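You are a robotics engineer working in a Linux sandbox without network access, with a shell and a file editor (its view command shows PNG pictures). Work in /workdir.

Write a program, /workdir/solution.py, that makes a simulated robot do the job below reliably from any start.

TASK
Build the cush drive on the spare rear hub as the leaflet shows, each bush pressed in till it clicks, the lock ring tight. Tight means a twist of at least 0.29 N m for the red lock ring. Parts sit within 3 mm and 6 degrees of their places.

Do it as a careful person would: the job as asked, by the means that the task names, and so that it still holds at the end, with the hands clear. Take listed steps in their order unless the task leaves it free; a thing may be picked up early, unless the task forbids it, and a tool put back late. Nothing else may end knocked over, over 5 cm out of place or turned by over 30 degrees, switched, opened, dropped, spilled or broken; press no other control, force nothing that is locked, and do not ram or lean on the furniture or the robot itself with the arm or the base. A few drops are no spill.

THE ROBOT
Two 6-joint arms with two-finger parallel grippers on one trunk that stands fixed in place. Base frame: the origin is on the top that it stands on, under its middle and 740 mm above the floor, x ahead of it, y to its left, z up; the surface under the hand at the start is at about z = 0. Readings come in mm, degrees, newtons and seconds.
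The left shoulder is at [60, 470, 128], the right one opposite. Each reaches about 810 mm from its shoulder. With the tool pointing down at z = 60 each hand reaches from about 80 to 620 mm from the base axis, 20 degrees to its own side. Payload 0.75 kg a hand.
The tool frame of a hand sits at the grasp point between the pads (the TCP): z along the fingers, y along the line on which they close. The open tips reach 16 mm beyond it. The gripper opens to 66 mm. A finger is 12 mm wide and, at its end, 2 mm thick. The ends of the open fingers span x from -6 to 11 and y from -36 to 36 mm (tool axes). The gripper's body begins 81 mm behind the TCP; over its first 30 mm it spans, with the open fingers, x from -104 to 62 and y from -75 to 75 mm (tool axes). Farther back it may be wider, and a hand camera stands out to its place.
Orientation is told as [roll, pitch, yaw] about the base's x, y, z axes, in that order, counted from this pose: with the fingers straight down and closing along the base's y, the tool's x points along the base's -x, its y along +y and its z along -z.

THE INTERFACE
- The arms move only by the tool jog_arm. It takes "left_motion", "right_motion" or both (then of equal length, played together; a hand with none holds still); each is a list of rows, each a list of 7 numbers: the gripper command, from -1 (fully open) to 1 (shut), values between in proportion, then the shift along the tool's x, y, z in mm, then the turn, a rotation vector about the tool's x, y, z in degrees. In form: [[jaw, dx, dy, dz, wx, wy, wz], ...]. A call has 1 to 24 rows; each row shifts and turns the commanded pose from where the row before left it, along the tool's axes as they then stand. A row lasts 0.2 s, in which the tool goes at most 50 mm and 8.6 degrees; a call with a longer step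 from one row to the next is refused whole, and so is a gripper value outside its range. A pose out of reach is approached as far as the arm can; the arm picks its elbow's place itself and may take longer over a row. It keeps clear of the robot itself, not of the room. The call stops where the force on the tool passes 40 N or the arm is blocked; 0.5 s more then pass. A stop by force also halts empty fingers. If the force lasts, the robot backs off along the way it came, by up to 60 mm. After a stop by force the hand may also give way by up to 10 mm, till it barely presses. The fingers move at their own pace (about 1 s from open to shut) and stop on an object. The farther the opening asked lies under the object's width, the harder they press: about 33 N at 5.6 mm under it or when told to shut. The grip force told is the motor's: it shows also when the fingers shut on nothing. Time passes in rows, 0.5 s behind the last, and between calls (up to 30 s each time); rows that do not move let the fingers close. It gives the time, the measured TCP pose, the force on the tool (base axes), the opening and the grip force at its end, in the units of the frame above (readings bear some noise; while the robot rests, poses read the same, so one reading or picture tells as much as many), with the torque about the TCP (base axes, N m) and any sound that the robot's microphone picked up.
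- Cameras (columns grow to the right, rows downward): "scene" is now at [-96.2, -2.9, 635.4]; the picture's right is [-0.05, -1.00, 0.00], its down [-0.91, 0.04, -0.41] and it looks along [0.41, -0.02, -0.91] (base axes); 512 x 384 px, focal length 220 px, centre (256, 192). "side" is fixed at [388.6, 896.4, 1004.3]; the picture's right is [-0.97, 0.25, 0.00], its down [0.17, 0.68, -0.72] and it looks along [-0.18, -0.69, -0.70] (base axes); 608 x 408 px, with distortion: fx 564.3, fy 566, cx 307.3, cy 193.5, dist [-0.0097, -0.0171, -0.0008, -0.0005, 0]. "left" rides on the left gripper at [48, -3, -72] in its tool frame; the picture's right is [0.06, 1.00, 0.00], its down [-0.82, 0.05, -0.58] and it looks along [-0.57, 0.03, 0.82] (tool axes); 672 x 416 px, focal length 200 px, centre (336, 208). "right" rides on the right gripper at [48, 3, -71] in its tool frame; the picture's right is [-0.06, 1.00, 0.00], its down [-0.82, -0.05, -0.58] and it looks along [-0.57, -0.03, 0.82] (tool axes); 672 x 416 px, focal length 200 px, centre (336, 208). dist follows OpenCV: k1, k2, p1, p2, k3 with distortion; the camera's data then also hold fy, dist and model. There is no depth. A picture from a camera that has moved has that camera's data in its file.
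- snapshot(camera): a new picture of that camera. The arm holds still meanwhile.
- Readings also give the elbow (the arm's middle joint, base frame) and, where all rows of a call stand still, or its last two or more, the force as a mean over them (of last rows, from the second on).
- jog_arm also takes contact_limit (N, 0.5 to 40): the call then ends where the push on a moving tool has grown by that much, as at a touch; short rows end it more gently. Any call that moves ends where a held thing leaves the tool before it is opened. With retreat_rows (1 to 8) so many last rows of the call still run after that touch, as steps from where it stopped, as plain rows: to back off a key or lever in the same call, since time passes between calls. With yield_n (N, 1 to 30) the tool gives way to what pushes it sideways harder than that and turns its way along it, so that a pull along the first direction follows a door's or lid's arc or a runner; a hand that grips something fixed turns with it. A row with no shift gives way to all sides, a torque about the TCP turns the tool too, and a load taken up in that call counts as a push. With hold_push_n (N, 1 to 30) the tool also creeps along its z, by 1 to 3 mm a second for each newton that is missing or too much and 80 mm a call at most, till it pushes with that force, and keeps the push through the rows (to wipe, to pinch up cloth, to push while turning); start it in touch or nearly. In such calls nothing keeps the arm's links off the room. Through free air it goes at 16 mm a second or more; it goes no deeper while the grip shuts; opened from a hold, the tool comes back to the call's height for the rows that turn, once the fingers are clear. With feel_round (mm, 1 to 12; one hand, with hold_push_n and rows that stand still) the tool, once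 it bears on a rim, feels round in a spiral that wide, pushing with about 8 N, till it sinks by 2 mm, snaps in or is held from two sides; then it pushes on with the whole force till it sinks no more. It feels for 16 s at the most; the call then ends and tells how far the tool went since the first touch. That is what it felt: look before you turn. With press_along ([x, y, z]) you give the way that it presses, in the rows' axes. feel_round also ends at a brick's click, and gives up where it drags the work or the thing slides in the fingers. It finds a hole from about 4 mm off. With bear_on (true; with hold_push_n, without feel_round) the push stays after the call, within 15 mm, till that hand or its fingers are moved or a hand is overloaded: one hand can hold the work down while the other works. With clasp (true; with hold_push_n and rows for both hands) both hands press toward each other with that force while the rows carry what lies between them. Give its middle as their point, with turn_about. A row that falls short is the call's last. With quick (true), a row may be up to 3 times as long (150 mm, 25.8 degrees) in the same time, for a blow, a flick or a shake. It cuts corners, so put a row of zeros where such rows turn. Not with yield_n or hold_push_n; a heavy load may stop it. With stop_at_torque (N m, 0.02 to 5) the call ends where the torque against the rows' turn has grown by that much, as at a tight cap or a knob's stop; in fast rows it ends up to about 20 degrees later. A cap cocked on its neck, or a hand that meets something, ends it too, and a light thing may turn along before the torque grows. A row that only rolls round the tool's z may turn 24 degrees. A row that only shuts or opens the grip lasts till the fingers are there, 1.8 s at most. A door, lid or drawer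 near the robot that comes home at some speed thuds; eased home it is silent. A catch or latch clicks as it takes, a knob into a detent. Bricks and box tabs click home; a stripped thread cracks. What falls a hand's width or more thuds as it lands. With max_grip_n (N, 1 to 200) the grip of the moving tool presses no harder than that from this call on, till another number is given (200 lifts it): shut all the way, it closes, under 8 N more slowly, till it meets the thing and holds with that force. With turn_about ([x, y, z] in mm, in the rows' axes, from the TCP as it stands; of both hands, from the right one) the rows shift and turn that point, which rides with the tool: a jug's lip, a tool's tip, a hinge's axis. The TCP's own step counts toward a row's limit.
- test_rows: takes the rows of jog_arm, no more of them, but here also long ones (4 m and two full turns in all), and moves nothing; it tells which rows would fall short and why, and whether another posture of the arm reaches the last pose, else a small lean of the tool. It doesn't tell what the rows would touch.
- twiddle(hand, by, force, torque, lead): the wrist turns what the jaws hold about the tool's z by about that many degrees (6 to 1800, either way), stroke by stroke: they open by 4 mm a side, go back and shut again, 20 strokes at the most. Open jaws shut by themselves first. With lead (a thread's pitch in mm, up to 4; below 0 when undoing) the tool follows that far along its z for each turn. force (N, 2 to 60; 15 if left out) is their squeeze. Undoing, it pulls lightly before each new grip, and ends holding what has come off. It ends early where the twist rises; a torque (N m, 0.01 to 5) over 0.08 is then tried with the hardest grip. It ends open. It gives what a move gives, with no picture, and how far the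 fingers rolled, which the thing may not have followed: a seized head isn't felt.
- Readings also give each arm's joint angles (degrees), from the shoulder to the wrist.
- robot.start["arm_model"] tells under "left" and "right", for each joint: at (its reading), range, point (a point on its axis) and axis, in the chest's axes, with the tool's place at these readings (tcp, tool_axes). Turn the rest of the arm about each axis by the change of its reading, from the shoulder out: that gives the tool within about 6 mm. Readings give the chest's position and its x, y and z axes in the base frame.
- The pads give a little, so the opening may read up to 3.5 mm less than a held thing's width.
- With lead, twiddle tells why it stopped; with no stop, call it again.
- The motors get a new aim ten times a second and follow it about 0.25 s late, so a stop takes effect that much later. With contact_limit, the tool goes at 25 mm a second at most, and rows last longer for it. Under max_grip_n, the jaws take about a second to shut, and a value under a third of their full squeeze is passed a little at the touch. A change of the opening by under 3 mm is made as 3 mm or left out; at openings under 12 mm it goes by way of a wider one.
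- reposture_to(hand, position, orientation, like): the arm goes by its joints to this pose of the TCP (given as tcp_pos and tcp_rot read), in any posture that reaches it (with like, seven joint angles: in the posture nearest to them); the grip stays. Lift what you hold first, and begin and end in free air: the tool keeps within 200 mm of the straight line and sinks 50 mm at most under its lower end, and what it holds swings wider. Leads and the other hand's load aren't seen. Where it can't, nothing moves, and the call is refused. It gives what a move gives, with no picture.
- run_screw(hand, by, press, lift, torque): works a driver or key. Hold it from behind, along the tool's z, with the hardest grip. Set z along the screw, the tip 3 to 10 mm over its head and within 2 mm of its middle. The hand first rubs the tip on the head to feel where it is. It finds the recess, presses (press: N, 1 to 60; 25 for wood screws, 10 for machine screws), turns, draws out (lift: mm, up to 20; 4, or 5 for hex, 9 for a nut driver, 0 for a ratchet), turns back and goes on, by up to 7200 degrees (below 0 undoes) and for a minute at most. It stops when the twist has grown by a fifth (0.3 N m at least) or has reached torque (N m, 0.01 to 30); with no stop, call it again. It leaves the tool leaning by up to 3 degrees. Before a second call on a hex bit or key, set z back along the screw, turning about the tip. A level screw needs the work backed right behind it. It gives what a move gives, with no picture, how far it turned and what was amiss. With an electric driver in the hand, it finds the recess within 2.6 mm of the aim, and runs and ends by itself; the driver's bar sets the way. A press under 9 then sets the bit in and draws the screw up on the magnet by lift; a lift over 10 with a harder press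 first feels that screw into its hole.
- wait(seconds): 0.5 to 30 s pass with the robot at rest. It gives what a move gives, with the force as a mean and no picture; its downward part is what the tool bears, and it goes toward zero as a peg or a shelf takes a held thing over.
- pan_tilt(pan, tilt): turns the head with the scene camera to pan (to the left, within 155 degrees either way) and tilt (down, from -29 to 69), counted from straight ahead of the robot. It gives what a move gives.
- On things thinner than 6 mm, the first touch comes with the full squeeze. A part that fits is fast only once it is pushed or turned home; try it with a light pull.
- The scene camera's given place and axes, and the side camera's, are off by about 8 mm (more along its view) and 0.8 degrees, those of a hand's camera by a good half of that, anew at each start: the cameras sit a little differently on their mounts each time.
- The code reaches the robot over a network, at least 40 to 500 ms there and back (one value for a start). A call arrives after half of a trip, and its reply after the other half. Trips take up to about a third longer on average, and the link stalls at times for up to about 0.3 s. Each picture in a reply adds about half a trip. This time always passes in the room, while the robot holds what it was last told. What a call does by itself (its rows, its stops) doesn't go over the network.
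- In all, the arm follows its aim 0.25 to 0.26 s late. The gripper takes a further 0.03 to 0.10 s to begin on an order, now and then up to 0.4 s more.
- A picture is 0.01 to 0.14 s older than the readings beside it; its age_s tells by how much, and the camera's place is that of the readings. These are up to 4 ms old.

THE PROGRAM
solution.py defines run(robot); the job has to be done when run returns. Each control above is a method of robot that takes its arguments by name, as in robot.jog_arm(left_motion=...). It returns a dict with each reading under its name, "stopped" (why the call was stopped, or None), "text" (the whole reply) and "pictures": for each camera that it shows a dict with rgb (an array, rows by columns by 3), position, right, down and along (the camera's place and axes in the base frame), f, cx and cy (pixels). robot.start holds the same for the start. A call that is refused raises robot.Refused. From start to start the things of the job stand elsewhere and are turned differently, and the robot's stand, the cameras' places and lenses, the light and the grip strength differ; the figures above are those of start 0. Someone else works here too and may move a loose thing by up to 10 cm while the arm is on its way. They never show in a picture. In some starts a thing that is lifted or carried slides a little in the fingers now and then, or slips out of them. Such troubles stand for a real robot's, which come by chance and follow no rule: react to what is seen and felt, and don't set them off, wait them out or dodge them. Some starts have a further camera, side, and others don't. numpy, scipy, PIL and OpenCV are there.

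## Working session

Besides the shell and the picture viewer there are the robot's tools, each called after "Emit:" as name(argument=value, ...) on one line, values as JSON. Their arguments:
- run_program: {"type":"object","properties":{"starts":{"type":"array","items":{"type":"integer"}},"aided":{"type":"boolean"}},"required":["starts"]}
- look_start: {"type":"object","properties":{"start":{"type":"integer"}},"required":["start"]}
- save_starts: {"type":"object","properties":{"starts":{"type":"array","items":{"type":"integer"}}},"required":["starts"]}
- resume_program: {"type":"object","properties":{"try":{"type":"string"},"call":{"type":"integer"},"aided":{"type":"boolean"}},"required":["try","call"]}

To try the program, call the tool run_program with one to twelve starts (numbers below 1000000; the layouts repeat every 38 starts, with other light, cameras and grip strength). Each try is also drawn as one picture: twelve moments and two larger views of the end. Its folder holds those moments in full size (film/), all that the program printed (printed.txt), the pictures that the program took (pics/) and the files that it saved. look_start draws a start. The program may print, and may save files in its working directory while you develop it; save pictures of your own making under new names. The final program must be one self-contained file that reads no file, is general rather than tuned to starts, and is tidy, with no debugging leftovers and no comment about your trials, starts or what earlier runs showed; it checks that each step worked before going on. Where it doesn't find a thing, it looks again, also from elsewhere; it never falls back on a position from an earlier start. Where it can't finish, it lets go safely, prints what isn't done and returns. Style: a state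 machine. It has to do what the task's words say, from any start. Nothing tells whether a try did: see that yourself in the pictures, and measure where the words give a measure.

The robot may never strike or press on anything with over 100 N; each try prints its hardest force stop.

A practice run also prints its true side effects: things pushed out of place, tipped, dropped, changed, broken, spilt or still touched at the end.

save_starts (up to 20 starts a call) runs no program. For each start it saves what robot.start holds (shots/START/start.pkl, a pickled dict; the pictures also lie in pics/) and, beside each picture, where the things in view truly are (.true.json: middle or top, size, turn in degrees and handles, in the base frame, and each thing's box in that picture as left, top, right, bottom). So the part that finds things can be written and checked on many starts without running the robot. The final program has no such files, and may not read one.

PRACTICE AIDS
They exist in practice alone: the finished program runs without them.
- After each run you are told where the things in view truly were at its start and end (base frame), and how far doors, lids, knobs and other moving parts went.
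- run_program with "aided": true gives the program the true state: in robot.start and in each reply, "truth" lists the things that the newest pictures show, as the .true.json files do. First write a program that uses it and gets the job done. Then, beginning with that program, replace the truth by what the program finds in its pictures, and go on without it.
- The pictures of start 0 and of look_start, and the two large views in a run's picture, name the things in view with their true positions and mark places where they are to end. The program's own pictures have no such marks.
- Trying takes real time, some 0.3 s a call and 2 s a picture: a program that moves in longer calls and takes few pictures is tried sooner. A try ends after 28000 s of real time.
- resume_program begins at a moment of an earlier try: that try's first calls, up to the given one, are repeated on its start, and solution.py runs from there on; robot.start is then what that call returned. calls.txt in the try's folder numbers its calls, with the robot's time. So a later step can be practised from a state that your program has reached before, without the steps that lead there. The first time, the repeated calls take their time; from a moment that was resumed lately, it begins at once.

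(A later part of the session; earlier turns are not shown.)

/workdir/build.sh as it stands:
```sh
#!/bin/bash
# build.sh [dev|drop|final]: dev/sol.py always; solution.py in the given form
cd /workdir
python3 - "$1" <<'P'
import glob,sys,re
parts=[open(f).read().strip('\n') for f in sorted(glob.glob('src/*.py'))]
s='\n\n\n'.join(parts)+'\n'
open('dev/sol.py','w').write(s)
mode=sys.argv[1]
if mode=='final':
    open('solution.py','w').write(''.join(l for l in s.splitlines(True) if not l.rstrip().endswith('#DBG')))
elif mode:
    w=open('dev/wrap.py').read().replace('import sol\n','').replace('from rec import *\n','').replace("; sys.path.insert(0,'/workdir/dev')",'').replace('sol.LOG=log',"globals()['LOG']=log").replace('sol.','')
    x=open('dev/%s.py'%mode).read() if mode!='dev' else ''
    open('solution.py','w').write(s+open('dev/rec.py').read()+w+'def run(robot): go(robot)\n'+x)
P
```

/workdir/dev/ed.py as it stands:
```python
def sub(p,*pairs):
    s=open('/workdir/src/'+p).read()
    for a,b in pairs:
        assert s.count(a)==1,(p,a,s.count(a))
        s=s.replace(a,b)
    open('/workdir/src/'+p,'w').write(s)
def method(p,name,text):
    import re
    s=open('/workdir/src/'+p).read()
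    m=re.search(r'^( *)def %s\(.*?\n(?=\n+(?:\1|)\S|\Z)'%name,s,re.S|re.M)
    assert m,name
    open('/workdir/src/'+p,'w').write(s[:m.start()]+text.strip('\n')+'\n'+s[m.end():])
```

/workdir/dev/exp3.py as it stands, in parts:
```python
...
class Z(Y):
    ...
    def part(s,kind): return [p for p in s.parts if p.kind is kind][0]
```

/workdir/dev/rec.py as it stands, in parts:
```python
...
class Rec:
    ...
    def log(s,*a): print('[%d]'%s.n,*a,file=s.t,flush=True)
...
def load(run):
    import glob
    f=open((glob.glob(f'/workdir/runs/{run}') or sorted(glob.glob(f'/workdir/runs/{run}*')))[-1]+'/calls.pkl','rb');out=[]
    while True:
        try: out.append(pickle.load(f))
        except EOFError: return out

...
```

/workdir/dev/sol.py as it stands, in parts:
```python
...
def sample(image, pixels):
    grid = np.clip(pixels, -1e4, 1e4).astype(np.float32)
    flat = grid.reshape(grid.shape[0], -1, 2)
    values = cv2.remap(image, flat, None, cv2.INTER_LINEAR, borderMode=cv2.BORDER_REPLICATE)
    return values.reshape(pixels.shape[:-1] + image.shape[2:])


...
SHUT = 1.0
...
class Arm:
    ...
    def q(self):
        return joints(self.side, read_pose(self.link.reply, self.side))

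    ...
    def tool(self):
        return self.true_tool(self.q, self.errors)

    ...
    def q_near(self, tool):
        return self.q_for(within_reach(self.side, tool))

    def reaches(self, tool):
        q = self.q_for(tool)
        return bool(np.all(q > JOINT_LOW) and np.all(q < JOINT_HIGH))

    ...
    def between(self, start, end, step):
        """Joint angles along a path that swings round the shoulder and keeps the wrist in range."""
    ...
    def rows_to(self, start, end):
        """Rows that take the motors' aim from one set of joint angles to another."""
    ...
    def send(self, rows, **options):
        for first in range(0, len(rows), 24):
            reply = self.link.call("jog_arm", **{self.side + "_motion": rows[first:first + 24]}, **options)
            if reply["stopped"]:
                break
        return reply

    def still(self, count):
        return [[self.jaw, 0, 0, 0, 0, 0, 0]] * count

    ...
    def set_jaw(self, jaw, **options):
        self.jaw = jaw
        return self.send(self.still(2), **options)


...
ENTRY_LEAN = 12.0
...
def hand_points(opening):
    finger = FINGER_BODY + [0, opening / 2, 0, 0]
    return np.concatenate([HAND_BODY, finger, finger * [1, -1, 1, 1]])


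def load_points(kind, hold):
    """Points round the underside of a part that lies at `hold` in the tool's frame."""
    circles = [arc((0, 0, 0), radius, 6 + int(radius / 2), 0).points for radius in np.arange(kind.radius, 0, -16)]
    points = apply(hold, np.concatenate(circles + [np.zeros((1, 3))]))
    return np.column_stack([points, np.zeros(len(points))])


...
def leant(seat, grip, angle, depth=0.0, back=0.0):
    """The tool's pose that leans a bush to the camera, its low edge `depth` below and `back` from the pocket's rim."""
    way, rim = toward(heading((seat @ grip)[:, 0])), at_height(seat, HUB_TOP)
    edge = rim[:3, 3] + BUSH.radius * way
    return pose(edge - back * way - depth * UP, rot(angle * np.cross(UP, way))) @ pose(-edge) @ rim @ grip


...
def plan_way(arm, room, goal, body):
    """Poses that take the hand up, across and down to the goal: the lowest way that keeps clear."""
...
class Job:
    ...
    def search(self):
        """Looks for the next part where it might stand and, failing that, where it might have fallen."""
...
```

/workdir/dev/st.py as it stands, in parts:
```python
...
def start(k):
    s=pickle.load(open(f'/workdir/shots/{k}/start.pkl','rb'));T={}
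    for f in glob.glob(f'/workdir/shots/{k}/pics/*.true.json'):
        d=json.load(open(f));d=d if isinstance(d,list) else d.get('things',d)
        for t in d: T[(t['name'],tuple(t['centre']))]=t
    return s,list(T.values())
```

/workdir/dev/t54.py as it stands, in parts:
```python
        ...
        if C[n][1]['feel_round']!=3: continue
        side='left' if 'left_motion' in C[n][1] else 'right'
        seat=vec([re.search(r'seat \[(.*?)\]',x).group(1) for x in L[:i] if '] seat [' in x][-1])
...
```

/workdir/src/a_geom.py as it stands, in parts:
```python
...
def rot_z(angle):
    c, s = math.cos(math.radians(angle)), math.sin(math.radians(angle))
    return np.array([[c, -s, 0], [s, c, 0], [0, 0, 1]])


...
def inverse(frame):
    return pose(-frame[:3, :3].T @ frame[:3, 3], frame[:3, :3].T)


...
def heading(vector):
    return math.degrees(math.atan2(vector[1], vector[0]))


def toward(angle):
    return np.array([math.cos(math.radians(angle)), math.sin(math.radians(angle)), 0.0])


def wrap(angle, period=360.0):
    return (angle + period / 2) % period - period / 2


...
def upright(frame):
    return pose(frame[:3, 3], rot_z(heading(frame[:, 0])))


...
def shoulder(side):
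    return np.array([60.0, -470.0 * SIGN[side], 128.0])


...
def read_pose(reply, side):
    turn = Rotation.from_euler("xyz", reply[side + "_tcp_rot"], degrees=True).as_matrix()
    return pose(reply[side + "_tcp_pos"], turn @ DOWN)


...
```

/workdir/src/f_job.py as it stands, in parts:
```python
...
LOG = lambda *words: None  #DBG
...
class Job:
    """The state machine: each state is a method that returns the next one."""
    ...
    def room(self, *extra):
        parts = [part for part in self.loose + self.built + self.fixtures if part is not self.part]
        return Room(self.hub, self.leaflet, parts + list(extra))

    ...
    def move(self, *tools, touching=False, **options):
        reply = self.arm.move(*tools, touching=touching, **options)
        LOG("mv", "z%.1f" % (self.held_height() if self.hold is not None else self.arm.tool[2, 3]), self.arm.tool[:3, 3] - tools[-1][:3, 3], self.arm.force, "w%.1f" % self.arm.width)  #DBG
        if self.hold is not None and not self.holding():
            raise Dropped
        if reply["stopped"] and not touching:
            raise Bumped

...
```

Emit:
run_program(starts=[38,39,40,41,42,43,44,45,46,48])

```text
start 38: the program ran to its end; ended at 542 s after 404 calls; force stops 0; side effects: none; picture: runs/035_start38/film.png
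truly, at the start (base frame, mm): blue inner spacer middle [140.0, 146.0, 6.0], turned -68.0 degrees; five-pin drive flange middle [24.0, 228.0, 24.0], turned 78.0 degrees; quick-change sprocket middle [283.0, -255.0, 23.0], turned -93.0 degrees; black axle collar middle [100.0, -159.0, 10.0], turned -33.0 degrees; orange cush bush middle [113.0, 81.0, 14.0], turned -37.0 degrees; orange cush bush middle [302.0, 179.0, 14.0], turned -173.0 degrees; orange cush bush middle [416.0, 35.0, 14.0], turned 44.0 degrees; orange cush bush middle [123.0, 9.0, 14.0], turned -33.0 degrees; orange cush bush middle [218.0, 229.0, 14.0], turned -53.0 degrees; red lock ring middle [402.0, -84.0, 7.0], turned 152.0 degrees; black sprocket rest middle [283.0, -255.0, 10.0], turned -103.0 degrees; cush drive leaflet middle [574.0, 62.0, 133.0], turned -91.0 degrees; steel drip pan middle [472.0, 486.0, 10.0], turned -91.0 degrees
truly, at the end (base frame, mm): blue inner spacer middle [273.0, 7.0, 84.0], turned -47.0 degrees; five-pin drive flange middle [274.0, 3.0, 97.0], turned -163.0 degrees; quick-change sprocket middle [273.0, 8.0, 101.0], turned 125.0 degrees; black axle collar middle [273.0, 7.0, 130.0], turned -172.0 degrees; orange cush bush middle [235.0, -19.0, 76.0], turned -83.0 degrees; orange cush bush middle [287.0, 51.0, 76.0], turned 142.0 degrees; orange cush bush middle [318.0, 7.0, 76.0], turned -48.0 degrees; orange cush bush middle [286.0, -36.0, 76.0], turned 37.0 degrees; orange cush bush middle [236.0, 35.0, 76.0], turned -26.0 degrees; red lock ring middle [273.0, 8.0, 111.0], turned 85.0 degrees; black sprocket rest middle [283.0, -255.0, 10.0], turned -103.0 degrees; steel drip pan middle [463.0, -474.0, 10.0], turned -91.0 degrees; steel drip pan middle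 [472.0, 486.0, 10.0], turned -91.0 degrees; awning hub grease tin middle [518.0, -480.0, 34.0], turned -91.0 degrees; awning contact spray can middle [638.0, -476.0, 107.0], turned -91.0 degrees; awning chain lube can middle [647.0, 484.0, 107.0], turned -91.0 degrees
The cush drive is built.

start 39: the program ran to its end; ended at 541 s after 439 calls; force stops 1, the hardest at 43 N; side effects: none; picture: runs/035_start39/film.png
truly, at the start (base frame, mm): blue inner spacer middle [196.0, 211.0, 6.0], turned 50.0 degrees; five-pin drive flange middle [433.0, -36.0, 24.0], turned 60.0 degrees; quick-change sprocket middle [330.0, -256.0, 23.0], turned -80.0 degrees; black axle collar middle [141.0, 33.0, 10.0], turned 161.0 degrees; orange cush bush middle [429.0, 75.0, 14.0], turned 58.0 degrees; orange cush bush middle [286.0, 179.0, 14.0], turned -180.0 degrees; orange cush bush middle [79.0, 179.0, 14.0], turned -96.0 degrees; orange cush bush middle [374.0, 152.0, 14.0], turned 112.0 degrees; orange cush bush middle [475.0, 290.0, 14.0], turned -172.0 degrees; red lock ring middle [64.0, -116.0, 7.0], turned -54.0 degrees; awning hub grease tin middle [470.0, -544.0, 34.0], turned -97.0 degrees; steel drip pan middle [416.0, -533.0, 10.0], turned -97.0 degrees; awning contact spray can middle [590.0, -554.0, 107.0], turned -97.0 degrees; black sprocket rest middle [330.0, -256.0, 10.0], turned -90.0 degrees; steel drip pan middle [530.0, 420.0, 10.0], turned -97.0 degrees
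truly, at the end (base frame, mm): blue inner spacer middle [279.0, -33.0, 84.0], turned 32.0 degrees; five-pin drive flange middle [276.0, -30.0, 97.0], turned 47.0 degrees; quick-change sprocket middle [279.0, -34.0, 101.0], turned -170.0 degrees; black axle collar middle [279.0, -34.0, 130.0], turned -131.0 degrees; orange cush bush middle [288.0, -78.0, 76.0], turned 57.0 degrees; orange cush bush middle [298.0, 9.0, 76.0], turned 146.0 degrees; orange cush bush middle [239.0, -56.0, 76.0], turned -7.0 degrees; orange cush bush middle [325.0, -39.0, 76.0], turned 32.0 degrees; orange cush bush middle [245.0, -2.0, 76.0], turned 159.0 degrees; red lock ring middle [279.0, -33.0, 111.0], turned -69.0 degrees; black sprocket rest middle [330.0, -256.0, 10.0], turned -90.0 degrees; steel drip pan middle [416.0, -533.0, 10.0], turned -97.0 degrees; awning hub grease tin middle [470.0, -544.0, 34.0], turned -97.0 degrees; steel drip pan middle [530.0, 420.0, 10.0], turned -97.0 degrees; awning contact spray can middle [590.0, -554.0, 107.0], turned -97.0 degrees; awning chain lube can middle [703.0, 400.0, 107.0], turned -97.0 degrees
The cush drive is built.

start 40: the program ran to its end; ended at 522 s after 414 calls; force stops 0; side effects: none; picture: runs/035_start40/film.png
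truly, at the start (base frame, mm): blue inner spacer middle [80.0, 73.0, 6.0], turned 12.0 degrees; five-pin drive flange middle [399.0, 189.0, 24.0], turned 153.0 degrees; quick-change sprocket middle [340.0, -277.0, 23.0], turned -90.0 degrees; black axle collar middle [185.0, -137.0, 10.0], turned 124.0 degrees; orange cush bush middle [254.0, 302.0, 14.0], turned 14.0 degrees; orange cush bush middle [205.0, 205.0, 14.0], turned 179.0 degrees; orange cush bush middle [366.0, 324.0, 14.0], turned 58.0 degrees; orange cush bush middle [114.0, 8.0, 14.0], turned 60.0 degrees; orange cush bush middle [488.0, 50.0, 14.0], turned 106.0 degrees; red lock ring middle [474.0, -58.0, 7.0], turned 145.0 degrees; steel drip pan middle [473.0, -494.0, 10.0], turned -91.0 degrees; awning hub grease tin middle [528.0, -501.0, 34.0], turned -91.0 degrees; black sprocket rest middle [340.0, -277.0, 10.0], turned -100.0 degrees; awning contact spray can middle [648.0, -498.0, 107.0], turned -91.0 degrees; steel drip pan middle [494.0, 465.0, 10.0], turned -91.0 degrees; cush drive leaflet middle [643.0, 19.0, 133.0], turned -89.0 degrees
truly, at the end (base frame, mm): blue inner spacer middle [288.0, -11.0, 84.0], turned -35.0 degrees; five-pin drive flange middle [285.0, -13.0, 97.0], turned 124.0 degrees; quick-change sprocket middle [289.0, -10.0, 101.0], turned 124.0 degrees; black axle collar middle [288.0, -10.0, 130.0], turned 126.0 degrees; orange cush bush middle [304.0, 33.0, 76.0], turned -41.0 degrees; orange cush bush middle [251.0, -37.0, 76.0], turned -94.0 degrees; orange cush bush middle [252.0, 17.0, 76.0], turned 50.0 degrees; orange cush bush middle [302.0, -54.0, 76.0], turned 114.0 degrees; orange cush bush middle [334.0, -11.0, 76.0], turned 135.0 degrees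; red lock ring middle [288.0, -10.0, 111.0], turned -164.0 degrees; black sprocket rest middle [340.0, -277.0, 10.0], turned -100.0 degrees; steel drip pan middle [473.0, -494.0, 10.0], turned -91.0 degrees; steel drip pan middle [494.0, 465.0, 10.0], turned -91.0 degrees; awning hub grease tin middle [528.0, -501.0, 34.0], turned -91.0 degrees; awning contact spray can middle [648.0, -498.0, 107.0], turned -91.0 degrees; awning chain lube can middle [669.0, 462.0, 107.0], turned -91.0 degrees
The cush drive is built.

start 41: the program ran to its end; ended at 653 s after 440 calls; force stops 0; side effects: none; picture: runs/035_start41/film.png
truly, at the start (base frame, mm): blue inner spacer middle [207.0, 269.0, 6.0], turned -51.0 degrees; five-pin drive flange middle [331.0, 186.0, 24.0], turned -95.0 degrees; quick-change sprocket middle [360.0, -312.0, 23.0], turned -91.0 degrees; black axle collar middle [78.0, -147.0, 10.0], turned 96.0 degrees; orange cush bush middle [465.0, 227.0, 14.0], turned -144.0 degrees; orange cush bush middle [35.0, 200.0, 14.0], turned 163.0 degrees; orange cush bush middle [409.0, 73.0, 14.0], turned -149.0 degrees; orange cush bush middle [128.0, 72.0, 14.0], turned 16.0 degrees; orange cush bush middle [213.0, 165.0, 14.0], turned -38.0 degrees; red lock ring middle [473.0, -31.0, 7.0], turned 22.0 degrees; awning hub grease tin middle [483.0, -536.0, 34.0], turned -96.0 degrees; steel drip pan middle [428.0, -526.0, 10.0], turned -96.0 degrees; black sprocket rest middle [360.0, -312.0, 10.0], turned -101.0 degrees; awning contact spray can middle [602.0, -543.0, 107.0], turned -96.0 degrees; steel drip pan middle [521.0, 430.0, 10.0], turned -96.0 degrees
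truly, at the end (base frame, mm): blue inner spacer middle [281.0, -29.0, 84.0], turned -101.0 degrees; five-pin drive flange middle [285.0, -30.0, 97.0], turned -96.0 degrees; quick-change sprocket middle [281.0, -29.0, 101.0], turned 48.0 degrees; black axle collar middle [281.0, -29.0, 130.0], turned 75.0 degrees; orange cush bush middle [246.0, 1.0, 76.0], turned -159.0 degrees; orange cush bush middle [299.0, 13.0, 76.0], turned 151.0 degrees; orange cush bush middle [326.0, -34.0, 76.0], turned -96.0 degrees; orange cush bush middle [291.0, -74.0, 76.0], turned 31.0 degrees; orange cush bush middle [241.0, -53.0, 76.0], turned 23.0 degrees; red lock ring middle [281.0, -29.0, 111.0], turned 52.0 degrees; black sprocket rest middle [360.0, -312.0, 10.0], turned -101.0 degrees; steel drip pan middle [428.0, -526.0, 10.0], turned -96.0 degrees; awning hub grease tin middle [483.0, -536.0, 34.0], turned -96.0 degrees; steel drip pan middle [521.0, 430.0, 10.0], turned -96.0 degrees; awning contact spray can middle [602.0, -543.0, 107.0], turned -96.0 degrees; awning chain lube can middle [695.0, 413.0, 107.0], turned -96.0 degrees
The cush drive is built.

start 42: the program ran to its end; ended at 620 s after 481 calls; force stops 0; side effects: none; picture: runs/035_start42/film.png
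truly, at the start (base frame, mm): blue inner spacer middle [257.0, 91.0, 6.0], turned -133.0 degrees; five-pin drive flange middle [374.0, 260.0, 24.0], turned -66.0 degrees; quick-change sprocket middle [343.0, -285.0, 23.0], turned -87.0 degrees; black axle collar middle [160.0, 88.0, 10.0], turned -9.0 degrees; orange cush bush middle [212.0, 243.0, 14.0], turned -78.0 degrees; orange cush bush middle [-2.0, 215.0, 14.0], turned -36.0 degrees; orange cush bush middle [401.0, 71.0, 14.0], turned -156.0 degrees; orange cush bush middle [425.0, -2.0, 14.0], turned 117.0 degrees; orange cush bush middle [130.0, -83.0, 14.0], turned -100.0 degrees; red lock ring middle [92.0, -314.0, 7.0], turned -175.0 degrees; black sprocket rest middle [343.0, -285.0, 10.0], turned -97.0 degrees; cush drive leaflet middle [623.0, -100.0, 133.0], turned -89.0 degrees
truly, at the end (base frame, mm): blue inner spacer middle [272.0, -59.0, 84.0], turned -137.0 degrees; five-pin drive flange middle [277.0, -59.0, 97.0], turned -85.0 degrees; quick-change sprocket middle [272.0, -59.0, 101.0], turned -86.0 degrees; black axle collar middle [272.0, -59.0, 130.0], turned -35.0 degrees; orange cush bush middle [233.0, -36.0, 76.0], turned -69.0 degrees; orange cush bush middle [282.0, -14.0, 76.0], turned -20.0 degrees; orange cush bush middle [290.0, -101.0, 76.0], turned -138.0 degrees; orange cush bush middle [318.0, -55.0, 76.0], turned -122.0 degrees; orange cush bush middle [238.0, -90.0, 76.0], turned -144.0 degrees; red lock ring middle [272.0, -59.0, 111.0], turned 164.0 degrees; black sprocket rest middle [343.0, -285.0, 10.0], turned -96.0 degrees; steel drip pan middle [422.0, 437.0, 10.0], turned -85.0 degrees; awning chain lube can middle [596.0, 453.0, 107.0], turned -85.0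 degrees; steel drip pan middle [511.0, -519.0, 10.0], turned -85.0 degrees; awning hub grease tin middle [566.0, -519.0, 34.0], turned -85.0 degrees; awning contact spray can middle [685.0, -503.0, 107.0], turned -85.0 degrees
The cush drive is built.

start 43: the program ran to its end; ended at 607 s after 428 calls; force stops 0; side effects: none; picture: runs/035_start43/film.png
truly, at the start (base frame, mm): blue inner spacer middle [401.0, 293.0, 6.0], turned 49.0 degrees; five-pin drive flange middle [325.0, 170.0, 24.0], turned -68.0 degrees; quick-change sprocket middle [360.0, -201.0, 23.0], turned -82.0 degrees; black axle collar middle [314.0, -375.0, 10.0], turned 67.0 degrees; orange cush bush middle [443.0, 89.0, 14.0], turned -68.0 degrees; orange cush bush middle [400.0, -1.0, 14.0], turned 66.0 degrees; orange cush bush middle [118.0, 25.0, 14.0], turned -135.0 degrees; orange cush bush middle [142.0, -159.0, 14.0], turned 38.0 degrees; orange cush bush middle [156.0, 92.0, 14.0], turned -84.0 degrees; red lock ring middle [139.0, -257.0, 7.0], turned 160.0 degrees; black sprocket rest middle [360.0, -201.0, 10.0], turned -92.0 degrees; cush drive leaflet middle [617.0, 75.0, 133.0], turned -91.0 degrees; steel drip pan middle [460.0, 437.0, 10.0], turned -91.0 degrees
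truly, at the end (base frame, mm): five-pin drive flange middle [263.0, -40.0, 97.0], turned -91.0 degrees; quick-change sprocket middle [259.0, -41.0, 101.0], turned 124.0 degrees; black axle collar middle [259.0, -40.0, 130.0], turned 118.0 degrees; orange cush bush middle [222.0, -13.0, 76.0], turned -57.0 degrees; orange cush bush middle [305.0, -41.0, 76.0], turned -179.0 degrees; orange cush bush middle [272.0, -84.0, 76.0], turned -95.0 degrees; orange cush bush middle [221.0, -67.0, 76.0], turned 51.0 degrees; orange cush bush middle [273.0, 3.0, 76.0], turned -122.0 degrees; red lock ring middle [259.0, -40.0, 111.0], turned 155.0 degrees; steel drip pan middle [460.0, 437.0, 10.0], turned -91.0 degrees; steel drip pan middle [447.0, -523.0, 10.0], turned -91.0 degrees; awning hub grease tin middle [502.0, -528.0, 34.0], turned -91.0 degrees; black sprocket rest middle [360.0, -201.0, 10.0], turned -93.0 degrees; awning chain lube can middle [635.0, 435.0, 107.0], turned -91.0 degrees; awning contact spray can middle [622.0, -525.0, 107.0], turned -91.0 degrees
The cush drive is built.

start 44: the program ran to its end; ended at 718 s after 450 calls; force stops 0; side effects: none; picture: runs/035_start44/film.png
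truly, at the start (base frame, mm): blue inner spacer middle [349.0, 167.0, 6.0], turned 65.0 degrees; five-pin drive flange middle [142.0, 319.0, 24.0], turned -14.0 degrees; quick-change sprocket middle [389.0, -254.0, 23.0], turned -88.0 degrees; black axle collar middle [222.0, -261.0, 10.0], turned 10.0 degrees; orange cush bush middle [160.0, -137.0, 14.0], turned 53.0 degrees; orange cush bush middle [277.0, 216.0, 14.0], turned -34.0 degrees; orange cush bush middle [107.0, -40.0, 14.0], turned 93.0 degrees; orange cush bush middle [97.0, 40.0, 14.0], turned -17.0 degrees; orange cush bush middle [413.0, 212.0, 14.0], turned 107.0 degrees; red lock ring middle [228.0, -152.0, 7.0], turned 88.0 degrees; black sprocket rest middle [389.0, -254.0, 10.0], turned -98.0 degrees; cush drive leaflet middle [608.0, 52.0, 133.0], turned -89.0 degrees
truly, at the end (base frame, mm): blue inner spacer middle [286.0, 7.0, 84.0], turned 33.0 degrees; five-pin drive flange middle [287.0, 3.0, 97.0], turned -162.0 degrees; quick-change sprocket middle [286.0, 8.0, 101.0], turned -163.0 degrees; black axle collar middle [286.0, 8.0, 130.0], turned -125.0 degrees; orange cush bush middle [249.0, -20.0, 76.0], turned 14.0 degrees; orange cush bush middle [248.0, 34.0, 76.0], turned -20.0 degrees; orange cush bush middle [300.0, -36.0, 76.0], turned 163.0 degrees; orange cush bush middle [332.0, 8.0, 76.0], turned 177.0 degrees; orange cush bush middle [299.0, 51.0, 76.0], turned 66.0 degrees; red lock ring middle [286.0, 8.0, 111.0], turned 81.0 degrees; black sprocket rest middle [389.0, -254.0, 10.0], turned -98.0 degrees; steel drip pan middle [484.0, -471.0, 10.0], turned -90.0 degrees; steel drip pan middle [477.0, 489.0, 10.0], turned -90.0 degrees; awning hub grease tin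 middle [539.0, -476.0, 34.0], turned -90.0 degrees; awning chain lube can middle [652.0, 490.0, 107.0], turned -90.0 degrees; awning contact spray can middle [659.0, -470.0, 107.0], turned -90.0 degrees
The cush drive is built.

start 45: the program ran to its end; ended at 688 s after 490 calls; force stops 0; side effects: none; picture: runs/035_start45/film.png
truly, at the start (base frame, mm): blue inner spacer middle [386.0, 315.0, 6.0], turned 168.0 degrees; five-pin drive flange middle [308.0, 204.0, 24.0], turned -18.0 degrees; quick-change sprocket middle [347.0, -196.0, 23.0], turned -88.0 degrees; black axle collar middle [124.0, -149.0, 10.0], turned 96.0 degrees; orange cush bush middle [94.0, -17.0, 14.0], turned -139.0 degrees; orange cush bush middle [106.0, 229.0, 14.0], turned -103.0 degrees; orange cush bush middle [161.0, 147.0, 14.0], turned -11.0 degrees; orange cush bush middle [489.0, 5.0, 14.0], turned 26.0 degrees; orange cush bush middle [167.0, 258.0, 14.0], turned -151.0 degrees; red lock ring middle [200.0, -139.0, 7.0], turned 86.0 degrees; steel drip pan middle [454.0, -484.0, 10.0], turned -93.0 degrees; awning hub grease tin middle [509.0, -493.0, 34.0], turned -93.0 degrees; awning contact spray can middle [629.0, -495.0, 107.0], turned -93.0 degrees; steel drip pan middle [512.0, 474.0, 10.0], turned -93.0 degrees; black sprocket rest middle [347.0, -196.0, 10.0], turned -98.0 degrees
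truly, at the end (base frame, mm): blue inner spacer middle [289.0, 6.0, 84.0], turned 119.0 degrees; five-pin drive flange middle [285.0, 9.0, 97.0], turned 50.0 degrees; quick-change sprocket middle [288.0, 6.0, 101.0], turned -94.0 degrees; black axle collar middle [289.0, 7.0, 130.0], turned -56.0 degrees; orange cush bush middle [300.0, -38.0, 76.0], turned -78.0 degrees; orange cush bush middle [305.0, 49.0, 76.0], turned -118.0 degrees; orange cush bush middle [250.0, -18.0, 76.0], turned 86.0 degrees; orange cush bush middle [334.0, 4.0, 76.0], turned -116.0 degrees; orange cush bush middle [253.0, 36.0, 76.0], turned -138.0 degrees; red lock ring middle [289.0, 6.0, 111.0], turned 71.0 degrees; steel drip pan middle [454.0, -484.0, 10.0], turned -93.0 degrees; awning hub grease tin middle [509.0, -493.0, 34.0], turned -93.0 degrees; black sprocket rest middle [347.0, -196.0, 10.0], turned -98.0 degrees; steel drip pan middle [512.0, 474.0, 10.0], turned -93.0 degrees; awning contact spray can middle [629.0, -495.0, 107.0], turned -93.0 degrees; awning chain lube can middle [687.0, 463.0, 107.0], turned -93.0 degrees
The cush drive is built.

start 46: the program ran to its end; ended at 807 s after 516 calls; force stops 0; side effects: none; picture: runs/035_start46/film.png
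truly, at the start (base frame, mm): blue inner spacer middle [291.0, 382.0, 6.0], turned -13.0 degrees; five-pin drive flange middle [274.0, 239.0, 24.0], turned 165.0 degrees; quick-change sprocket middle [362.0, -155.0, 23.0], turned -93.0 degrees; black axle collar middle [416.0, -3.0, 10.0], turned -31.0 degrees; orange cush bush middle [462.0, 79.0, 14.0], turned -177.0 degrees; orange cush bush middle [94.0, 342.0, 14.0], turned -174.0 degrees; orange cush bush middle [116.0, 171.0, 14.0], turned 116.0 degrees; orange cush bush middle [432.0, 200.0, 14.0], turned -158.0 degrees; orange cush bush middle [388.0, 63.0, 14.0], turned -59.0 degrees; red lock ring middle [76.0, -280.0, 7.0], turned 38.0 degrees; awning hub grease tin middle [489.0, -431.0, 34.0], turned -94.0 degrees; steel drip pan middle [435.0, -423.0, 10.0], turned -94.0 degrees; steel drip pan middle [496.0, 535.0, 10.0], turned -94.0 degrees; awning contact spray can middle [609.0, -434.0, 107.0], turned -94.0 degrees; awning chain lube can middle [670.0, 524.0, 107.0], turned -94.0 degrees
truly, at the end (base frame, mm): blue inner spacer middle [271.0, 68.0, 84.0], turned -56.0 degrees; five-pin drive flange middle [267.0, 66.0, 97.0], turned 122.0 degrees; quick-change sprocket middle [271.0, 68.0, 101.0], turned 50.0 degrees; black axle collar middle [270.0, 69.0, 130.0], turned -88.0 degrees; orange cush bush middle [316.0, 66.0, 76.0], turned 92.0 degrees; orange cush bush middle [235.0, 98.0, 76.0], turned -150.0 degrees; orange cush bush middle [232.0, 44.0, 76.0], turned -125.0 degrees; orange cush bush middle [288.0, 111.0, 76.0], turned 148.0 degrees; orange cush bush middle [282.0, 24.0, 76.0], turned 47.0 degrees; red lock ring middle [271.0, 68.0, 111.0], turned 166.0 degrees; steel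 drip pan middle [435.0, -423.0, 10.0], turned -94.0 degrees; awning hub grease tin middle [489.0, -431.0, 34.0], turned -94.0 degrees; steel drip pan middle [496.0, 535.0, 10.0], turned -94.0 degrees; awning contact spray can middle [609.0, -434.0, 107.0], turned -94.0 degrees; black sprocket rest middle [362.0, -155.0, 10.0], turned -103.0 degrees; awning chain lube can middle [670.0, 524.0, 107.0], turned -94.0 degrees
The cush drive is built.

start 48: the program ran to its end; ended at 635 s after 457 calls; force stops 0; side effects: none; picture: runs/035_start48/film.png
truly, at the start (base frame, mm): blue inner spacer middle [91.0, 39.0, 6.0], turned -23.0 degrees; five-pin drive flange middle [423.0, 122.0, 24.0], turned 178.0 degrees; quick-change sprocket middle [345.0, -233.0, 23.0], turned -93.0 degrees; black axle collar middle [312.0, -400.0, 10.0], turned -117.0 degrees; orange cush bush middle [391.0, -51.0, 14.0], turned -130.0 degrees; orange cush bush middle [399.0, 255.0, 14.0], turned 42.0 degrees; orange cush bush middle [243.0, 223.0, 14.0], turned -8.0 degrees; orange cush bush middle [337.0, 258.0, 14.0], turned 66.0 degrees; orange cush bush middle [138.0, 270.0, 14.0], turned 117.0 degrees; red lock ring middle [110.0, -37.0, 7.0], turned -65.0 degrees; black sprocket rest middle [345.0, -233.0, 10.0], turned -103.0 degrees; cush drive leaflet middle [605.0, -110.0, 133.0], turned -89.0 degrees; steel drip pan middle [452.0, 428.0, 10.0], turned -90.0 degrees
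truly, at the end (base frame, mm): blue inner spacer middle [260.0, -53.0, 84.0], turned -23.0 degrees; five-pin drive flange middle [256.0, -56.0, 97.0], turned 126.0 degrees; quick-change sprocket middle [260.0, -54.0, 101.0], turned -18.0 degrees; black axle collar middle [260.0, -54.0, 130.0], turned -70.0 degrees; orange cush bush middle [274.0, -97.0, 76.0], turned -18.0 degrees; orange cush bush middle [223.0, -81.0, 76.0], turned 45.0 degrees; orange cush bush middle [306.0, -53.0, 76.0], turned -44.0 degrees; orange cush bush middle [274.0, -9.0, 76.0], turned 7.0 degrees; orange cush bush middle [222.0, -26.0, 76.0], turned 167.0 degrees; red lock ring middle [260.0, -53.0, 111.0], turned -26.0 degrees; steel drip pan middle [452.0, 428.0, 10.0], turned -90.0 degrees; black sprocket rest middle [345.0, -233.0, 10.0], turned -103.0 degrees; steel drip pan middle [458.0, -532.0, 10.0], turned -90.0 degrees; awning hub grease tin middle [513.0, -537.0, 34.0], turned -90.0 degrees; awning chain lube can middle [627.0, 429.0, 107.0], turned -90.0 degrees; awning contact spray can middle [633.0, -531.0, 107.0], turned -90.0 degrees
The cush drive is built.
```

```bash
cd /workdir && ./ev 035; cat > dev/t51.py <<'E'
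import re,sys,glob,numpy as np
for f in sorted(glob.glob('/workdir/runs/%s*/log.txt'%sys.argv[1])):
    L=open(f).read().split('\n');o=f.split('/')[3][9:]
    for i,l in enumerate(L):
        if '== enter_pocket' in l:
            o+=' |'
            for m in L[i+1:i+30]:
                g=re.search(r'dip (\S+) \[(.*?)\]',m)
                if g: o+=' d%.0f%s'%(float(g.group(2).split()[2]),'' if float(g.group(1))==12 else '(a%s)'%g.group(1))
                g=re.search(r'mv z(\S+)',m)
                if g: z=float(g.group(1))
                g=re.search(r'felt \[(.*?)\] \[.*?\] (\S+) (\w)',m)
                if g: o+=' z%.0f f%.0f%s'%(z,float(g.group(1).split()[2]),g.group(3));break
    print(o)
E
python3 dev/t51.py 035
```

```text
38 snaps 5 press 0 lower 5 twist 0.27 0.47 0.58 z 103.02 turn 1099 
39 snaps 5 press 1 lower 5 twist 0.21 0.4 0.6 z 103.95 turn 1117 
40 snaps 5 press 1 lower 5 twist 0.18 0.43 0.62 z 103.14 turn 1090 
41 snaps 5 press 0 lower 5 twist 0.26 0.58 z 103.17 turn 1093 
42 snaps 5 press 4 lower 5 twist 0.22 0.44 0.66 z 102.69 turn 1090 examin6@321 
43 snaps 5 press 2 lower 5 twist 0.24 0.35 0.52 z 103.27 turn 1098 
44 snaps 5 press 2 lower 5 twist 0.35 0.49 0.56 z 103.79 turn 1111 
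45 snaps 5 press 4 lower 5 twist 0.03 0.33 0.56 z 102.57 turn 1085 take_b4@245 SLID@246 SLID@274 
46 snaps 5 press 4 lower 5 twist 0.22 0.4 0.51 z 103.96 turn 1091 take_b2@167 LEFT[411] recove8@411 search8@414 
48 snaps 5 press 4 lower 5 twist 0.11 0.42 0.52 z 102.39 turn 1100 SLID@289 
38 | d-6 z66 f-1T | d-4 z65 f-1T | d-5 z67 f-1T | d-2 z68 f-1T | d-7 z65 f-1T
39 | d-6 z64 f-0T | d-6 z65 f-1T | d-5 z63 f-1T | d-4 z62 f-2T | d-6 z66 f-0F
40 | d-5 z66 f-1T | d-5 z65 f-1T | d-5 z68 f-1T | d-4 z68 f2F | d-6 z65 f-1T
41 | d-5 z66 f-1T | d-1 d-5 z69 f-1T | d-5 z65 f-1T | d-4 z65 f-0T | d-3 z68 f-2T
42 | d-5 z64 f1F | d-4 z66 f-1T | d-5 z65 f-1F | d-3 z69 f0F | d-2 z75 f1F
43 | d-5 z72 f1F | d-6 z65 f-1T | d-6 z64 f-1T | d-6 z64 f-1T | d-3 z72 f0F
44 | d-5 z63 f0F | d-5 z67 f0F | d-5 z67 f-0T | d-5 z70 f-1T | d-5 z65 f-1T
45 | d-5 z65 f1F | d-5 z67 f0F | d-6 z68 f1F | d-4 z65 f-0T | d-2 z76 f11F | d-2 z66 f1F
46 | d-4 z67 f0F | d-5 z65 f0F | d-3 z77 f14F | d-5 z70 f-0T | d-0 d-1 d-5 z70 f1F | d-2 z69 f1F
48 | d-5 z67 f-1T | d-6 z65 f-1T | d-7 z64 f-2T | d-7 z65 f-3F | d-6 z65 f-1F
```

```bash
cd /workdir && ./lg 035_start39 | grep -B6 -A6 -i "force" | cut -c1-200; echo; ./lg 035_start42 | grep -B5 -A8 "== examine" | cut -c1-170; echo; ./lg 035_start45 | grep -B15 -A3 "== take_back" | cut -c1-150; echo;  ./lg 035_start46 | grep -B15 -A3 "== take_back" | cut -c1-150; echo; ./lg 035_start46 | grep -B8 -A14 "== recover" | cut -c1-150
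```

```text
[225] mv z107.7 [-0.61 1.23 1.51] [-0.2 0.5 4.9] w19.3
[226] thumb [0.05 2.33 1.62] [-1.4 -1.1 8.5]
[227] thumb [0.3 2.73 1.14] [-4.1 -6.2 18.7]
[228] thumb [1.21 3.86 1.08] [-4.7 -6.8 18.6]
[229] thumb [1.28 3.97 0.9] [-6. -9.7 26.5]
[230] thumb [1.95 5.3 0.56] [-6.3 -11.2 26.6]
[231] >> heard: snap | stopped in row 2 (right hand): the force on the tool passed its limit at 43 N (the readings are from after the stop)
[231] thumb [2.26 5.73 -0.09] [-0.9 -2.1 4.4]
[234] mv z135.9 [1. -0.04 -0.81] [0.7 0.2 -4.7] w38.4
[234] == inspect 4 t=290
[235] mv z147.2 [0.42 0.11 1.21] [0.3 0.7 -5.5] w65.9
[236] sits orange bush [-0.49 -0.37 -0.13] lean 0.2 share 0.98 90
[236] == settle_part 4 t=291

[317] plan drive flange [355.8 226.75 0.] cost 10.3 ('left', 18)
[317] == locate 6 t=422
[320] mv z112.1 [-0.26 0.9 0.3] [0.1 -0.5 2.4] w65.9
[321] found [340.95 246.37 1.36] [-14.85 19.62 1.36] share 0.12 17
[321] map spr(336,-284) rin(86,-310) fla(368,256) col(153,83)
[321] == examine 6 t=427
[324] mv z128.0 [0.01 0.31 -0.1] [-1.4 1.3 0.4] w65.9
[325] tumbled [367.54 257.06 -0.51] lean 0 share 0.94 170
[325] map spr(336,-284) rin(86,-310) fla(368,257) col(153,83)
[325] plan drive flange [367.54 257.06 -0.51] cost 9.8 ('left', 18)
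[325] == locate 6 t=430
[328] mv z112.6 [0.43 0.67 1.27] [1. -1. 2.] w65.9
[329] found [367.83 257.05 -0.62] [0.28 -0.01 -0.12] share 0.79 132
[329] map spr(336,-284) rin(86,-310) fla(368,257) col(153,83)

[232] seat [335.37 4.83 62.] cost 7.7
[236] mv z101.8 [-0.5 -0.12 -2.17] [-0.1 -1.5 3.6] w25.4
[237] held [-1.08 -0.01 -0.25] [-0.1 -2.49 -0.03] share 0.78 57
[237] free [-0.84 0.07 -0.2] [-0.28 -1.95 0.] share 0.85 72
[237] == enter_pocket 4 t=341
[239] mv z85.9 [-1.4 -0.55 0.84] [1. -2.7 3.7] w27.3
[240] mv z77.9 [2.06 -0.81 2.87] [4.7 -5.9 10.3] w28.8
[240] dip 12.0 [0.56 -0.73 -2.13] [4.7 -5.9 10.3] 28.8
[241] mv z73.6 [1.57 0.12 1.52] [-2.9 4.7 2.3] w28.5
[242] mv z74.7 [2.63 -0.16 5.14] [8.6 -13. 0.6] w28.5
[243] mv z76.3 [3.59 -0.35 10.24] [6.3 -10.4 4.1] w28.5
[243] == press_in 4 t=348
[244] >> the left: [3.7, -0.3, -3.3] | stopped in row 3 (left hand): sank
[244] felt [9.51 -1.37 11.06] [0.1 0.4 3.1] 28.5 False
[245] mv z119.3 [-0.13 -0.07 5.19] [0.2 0.3 -4.9] w28.5
[245] == take_back 4 t=359
[246] held [0.37 -0.3 0.13] [-0.01 0.32 -0.01] share 0.22 18
[246] free [-11.69 -0.48 -5.84] [1.17 -30.07 0.76] share 0.94 81
[246] SLID

[154] seat [229.97 42.4 62.] cost 7.4
[157] mv z103.5 [-0.34 -1.32 -0.49] [0.6 -2.6 4.3] w23.8
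[158] held [-0.48 -0.02 0.1] [-0.22 0.38 -0.] share 1.00 80
[158] free [-0.49 -0.03 0.17] [-0.16 0.5 -0.] share 1.00 80
[158] == enter_pocket 2 t=245
[160] mv z86.0 [0.92 -0.81 0.9] [0.5 -2. 3.] w25.2
[161] mv z76.7 [0.66 -0.13 1.67] [0.4 -1. 7.3] w26.8
[161] dip 12.0 [1.92 0.68 -3.33] [0.4 -1. 7.3] 26.8
[162] mv z76.5 [3.15 1.31 4.42] [1.3 0.8 8.5] w26.8
[163] mv z76.3 [1.41 0.02 6.73] [2.7 -8.8 4.3] w26.8
[164] mv z77.2 [0.61 -0.23 11.15] [1.1 -5.1 7.] w26.8
[164] == press_in 2 t=254
[165] >> the left: [-0.5, 0.8, -1.8]
[166] felt [-0.2 -2.19 13.52] [-6.3 9.3 3.9] 26.8 False
[167] mv z105.3 [5.15 -0.17 -8.67] [-2.8 9.5 -2.9] w26.8
[167] == take_back 2 t=273
[168] held [-4.07 -1.08 -0.31] [0.06 -7.85 0.] share 0.44 38
[168] free [-3.73 0.2 -1.02] [-0.46 -8.22 0.13] share 1.00 79
[168] == carry 2 t=273

[408] grip w 56.4 [-1.31 -0.2 0.08] [0. 0.1 3.5]
[409] mv z24.0 [0. -1.89 -1.78] [-0.9 0.1 -5.7] w56.4
[410] held [0.61 0.47 0.21] [-0.06 2.13 -0.01] share 0.59 41
[410] free [-0.4 0.27 0.94] [0.12 -3.69 0.15] share 0.65 47
[410] == carry 8 t=622
[410] seat [268.68 67.25 108.5] cost 4.6
[411] >> stopped in row 5 (right hand): the held thing left the tool
[411] mv z162.2 [-193.29 -341.92 -9.57] [-0.2 -0.7 1.4] w14.6
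[411] == recover 8 t=625
[414] mv z211.3 [-0.26 -0.25 -1.52] [0.6 1.1 -5.3] w66.0
[414] == search 8 t=629
[417] mv z250.2 [0.09 -0.47 0.16] [6.9 0.4 5.] w66.0
[418] map col(412,-8) rin(72,-285)
[418] == choose 8 t=635
[418] plan red lock ring [72.12 -284.89 0.] cost 12.9 ('right', 18)
[418] == locate 8 t=635
[421] mv z80.9 [-1.24 -0.01 2.3] [-0.7 1.8 2.7] w66.0
[422] found [72.59 -284.37 0.88] [0.48 0.52 0.88] share 0.74 59
[422] map col(412,-8) rin(73,-284)
[422] == grasp 8 t=642
[424] mv z40.1 [1.37 0.72 -1.37] [0.8 1.5 4.1] w66.0
[427] mv z41.3 [-0.22 0.31 -0.18] [0. 0.1 4.4] w66.0
[428] again [-0.04 -0.04 -0.51] share 0.80 64
```

```bash
cd /workdir/dev && export OMP_NUM_THREADS=1 && cat > t57.py <<'E'
from vw import *
import re
def vec(t): return np.array([float(x) for x in t.replace(',',' ').split()])
R=[]
for d in sorted(glob.glob('/workdir/runs/%s*'%sys.argv[1])):
    run=os.path.basename(d);C=[c for c in load(run) if c[0]!='cal'];L=open(d+'/log.txt').read().split('\n')
    for i,l in enumerate(L):
        m=re.match(r'\[(\d+)\] dip \S+ \[(.*?)\]',l)
        if not m: continue
        n=int(m.group(1));side='left' if 'left_motion' in C[n][1] else 'right';T=read_pose(C[n][2],side);ax=rot_z(heading(T[:,0]))
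        a=vec(m.group(2))@ax;b=a+(read_pose(C[n+1][2],side)[:3,3]-T[:3,3])@ax;pre=a+(read_pose(C[n-1][2],side)[:3,3]-T[:3,3])@ax
        k=next(j for j in range(i,i+40) if 'press_in' in L[j]);z=float(re.search(r'z(\S+)',L[k-1]).group(1))
        R.append([*pre,*a,*b,z])
        if z>69: print(run[9:],n,side[0],'rad%4.0f'%wrap(heading(T[:,0])-heading(T[:3,3]-shoulder(side))),np.round(pre,1),np.round(a,1),np.round(b,1),z)
R=np.array(R);R=R[R[:,8]<3];print(R.mean(0),R.std(0),sep='\n')
E
python3 t57.py 035
```

```text
41 116 l rad 143 [-2.   0.4  6.4] [-0.2 -2.  -1.3] [-1.5  1.  13.5] 69.3
41 119 l rad 144 [-1.6  1.7  4.6] [-0.9  0.7 -4.5] [-0.9  0.4 -7.7] 69.3
42 207 r rad-172 [-1.4 -1.   5.7] [-1.7  0.1 -2.7] [-1.3 -0.6 -5.6] 69.2
42 254 r rad -69 [-2.2 -0.   4.9] [-1.9 -0.  -2.4] [-1.1  0.4 -2.5] 75.3
43 85 r rad 150 [-2.   0.8  2.9] [-0.8 -0.4 -4.8] [ 0.3 -0.4 -6.4] 71.6
43 222 r rad -74 [-1.9  0.3  5.7] [-0.9  0.  -3. ] [-1.6  0.2 -6.1] 71.5
44 199 r rad-149 [-1.2 -0.4  3.5] [-1.8  0.4 -5.1] [ 0.6 -0.3 -7.5] 70.1
45 240 l rad  54 [-3.4 -0.7  5.9] [ 0.6 -0.7 -2.1] [ 3.5  0.3 -6.4] 76.3
46 161 l rad -80 [-2.4  1.1  6. ] [-2.   0.4 -3.3] [-1.3  0.6 -3.5] 77.2
46 195 l rad -81 [-2.3  0.3  5.4] [-1.  -0.1 -4.6] [-0.7  0.1 -4.6] 69.8
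46 223 l rad  53 [-1.1 -1.   5.4] [-0.8 -0.8 -0.3] [-1.6  0.6 16.4] 69.6
46 226 l rad  53 [-1.  -0.5  3.3] [-1.6 -0.2 -1.4] [-2.5  0.3 12.3] 69.6
46 229 l rad  53 [-1.6  0.   6.8] [-0.8 -0.3 -4.9] [-1.   0.3 -8.7] 69.6
[-2.14 -0.11  4.6  -1.44  0.08 -4.76 -0.07  0.01 -6.75 66.82]
[0.7  0.78 1.52 0.7  0.41 1.24 0.92 0.44 1.41 3.13]
```

```bash
cd /workdir/dev && python3 - <<'E'
from ed import *
method('f_job.py','enter_pocket','''
    def enter_pocket(self):
        """Dips the bush's edge into the pocket at a lean, lays it against the rim and sets it upright."""
        self.link.clicked, grip = False, inverse(self.hold)
        way = toward(heading((self.seat @ grip)[:, 0]))

        def steer(angle, depth, back):
            self.move(leant(self.seat, grip, angle, depth, back), touching=depth > 0, step=5 if depth > 0 else 35)
            short = leant(self.seat, grip, angle)[:3, 3] - self.arm.tool[:3, 3]
            return short[2], short @ way

        angle = next((angle for angle in (ENTRY_LEAN, 8, 4) if self.arm.reaches(leant(self.seat, grip, angle))), 0)
        for _ in range(4):
            for aim in (-14, -5, 5):
                depth, back = steer(angle, aim, angle / 6)
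            LOG("dip", angle, self.arm.tool[:3, 3] - leant(self.seat, grip, angle)[:3, 3], self.arm.force, self.arm.width)  #DBG
            if depth > (1.8 if back > 0.8 else 3.5):
                break
        for aim in (-2, -5, -8):
            depth, back = steer(angle, 8, aim)
            if depth > 5 or back < 0:
                break
        steer(angle / 2, 9, -2)
        steer(0, 11, -1)
        return self.press_in
''')
E
cat > drop.py <<'E'
import random
DROPS=None
_go=Job.go
def _go2(self,goal):
    global DROPS
    if DROPS is None:
        random.seed(SEED+int(10*self.link.robot.start['left_tcp_pos'][0]));DROPS=set(random.sample(WHICH,HOWMANY))
    k=len(self.built)
    if self.hold is None or self.aside or k not in DROPS: return _go(self,goal)
    DROPS.discard(k);arm=self.arm
    body=np.concatenate([hand_points(arm.width),load_points(self.part.kind,self.hold)])
    way=plan_way(arm,self.room(),goal,body);q=[arm.q]+[arm.q_near(t) for t in way]
    route=[x for a,b in zip(q,q[1:]) if np.abs(a-b).max()>.5 for x in arm.between(a,b,35)]
    n=max(1,int(len(route)*random.uniform(*FRAC)));rows=[];aim=arm.aim
    for i,x in enumerate(route[:n+2]):
        if i>=n-1: arm.jaw=-1.
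        rows+=arm.rows_to(aim,x);aim=x
    arm.send(rows+arm.still(2));arm.aim=aim;arm.set_jaw(SHUT)
    LOG('INJECT',self.part.kind.name,n,len(route),arm.tool[:3,3])
    raise Dropped
Job.go=_go2
SEED,WHICH,HOWMANY,FRAC=1,range(10),5,(.2,.7)
E
../build.sh drop; sed -i 's/|back_off|SLID/|back_off|INJECT|SLID/' ../ev
```

```text
(no output)
```

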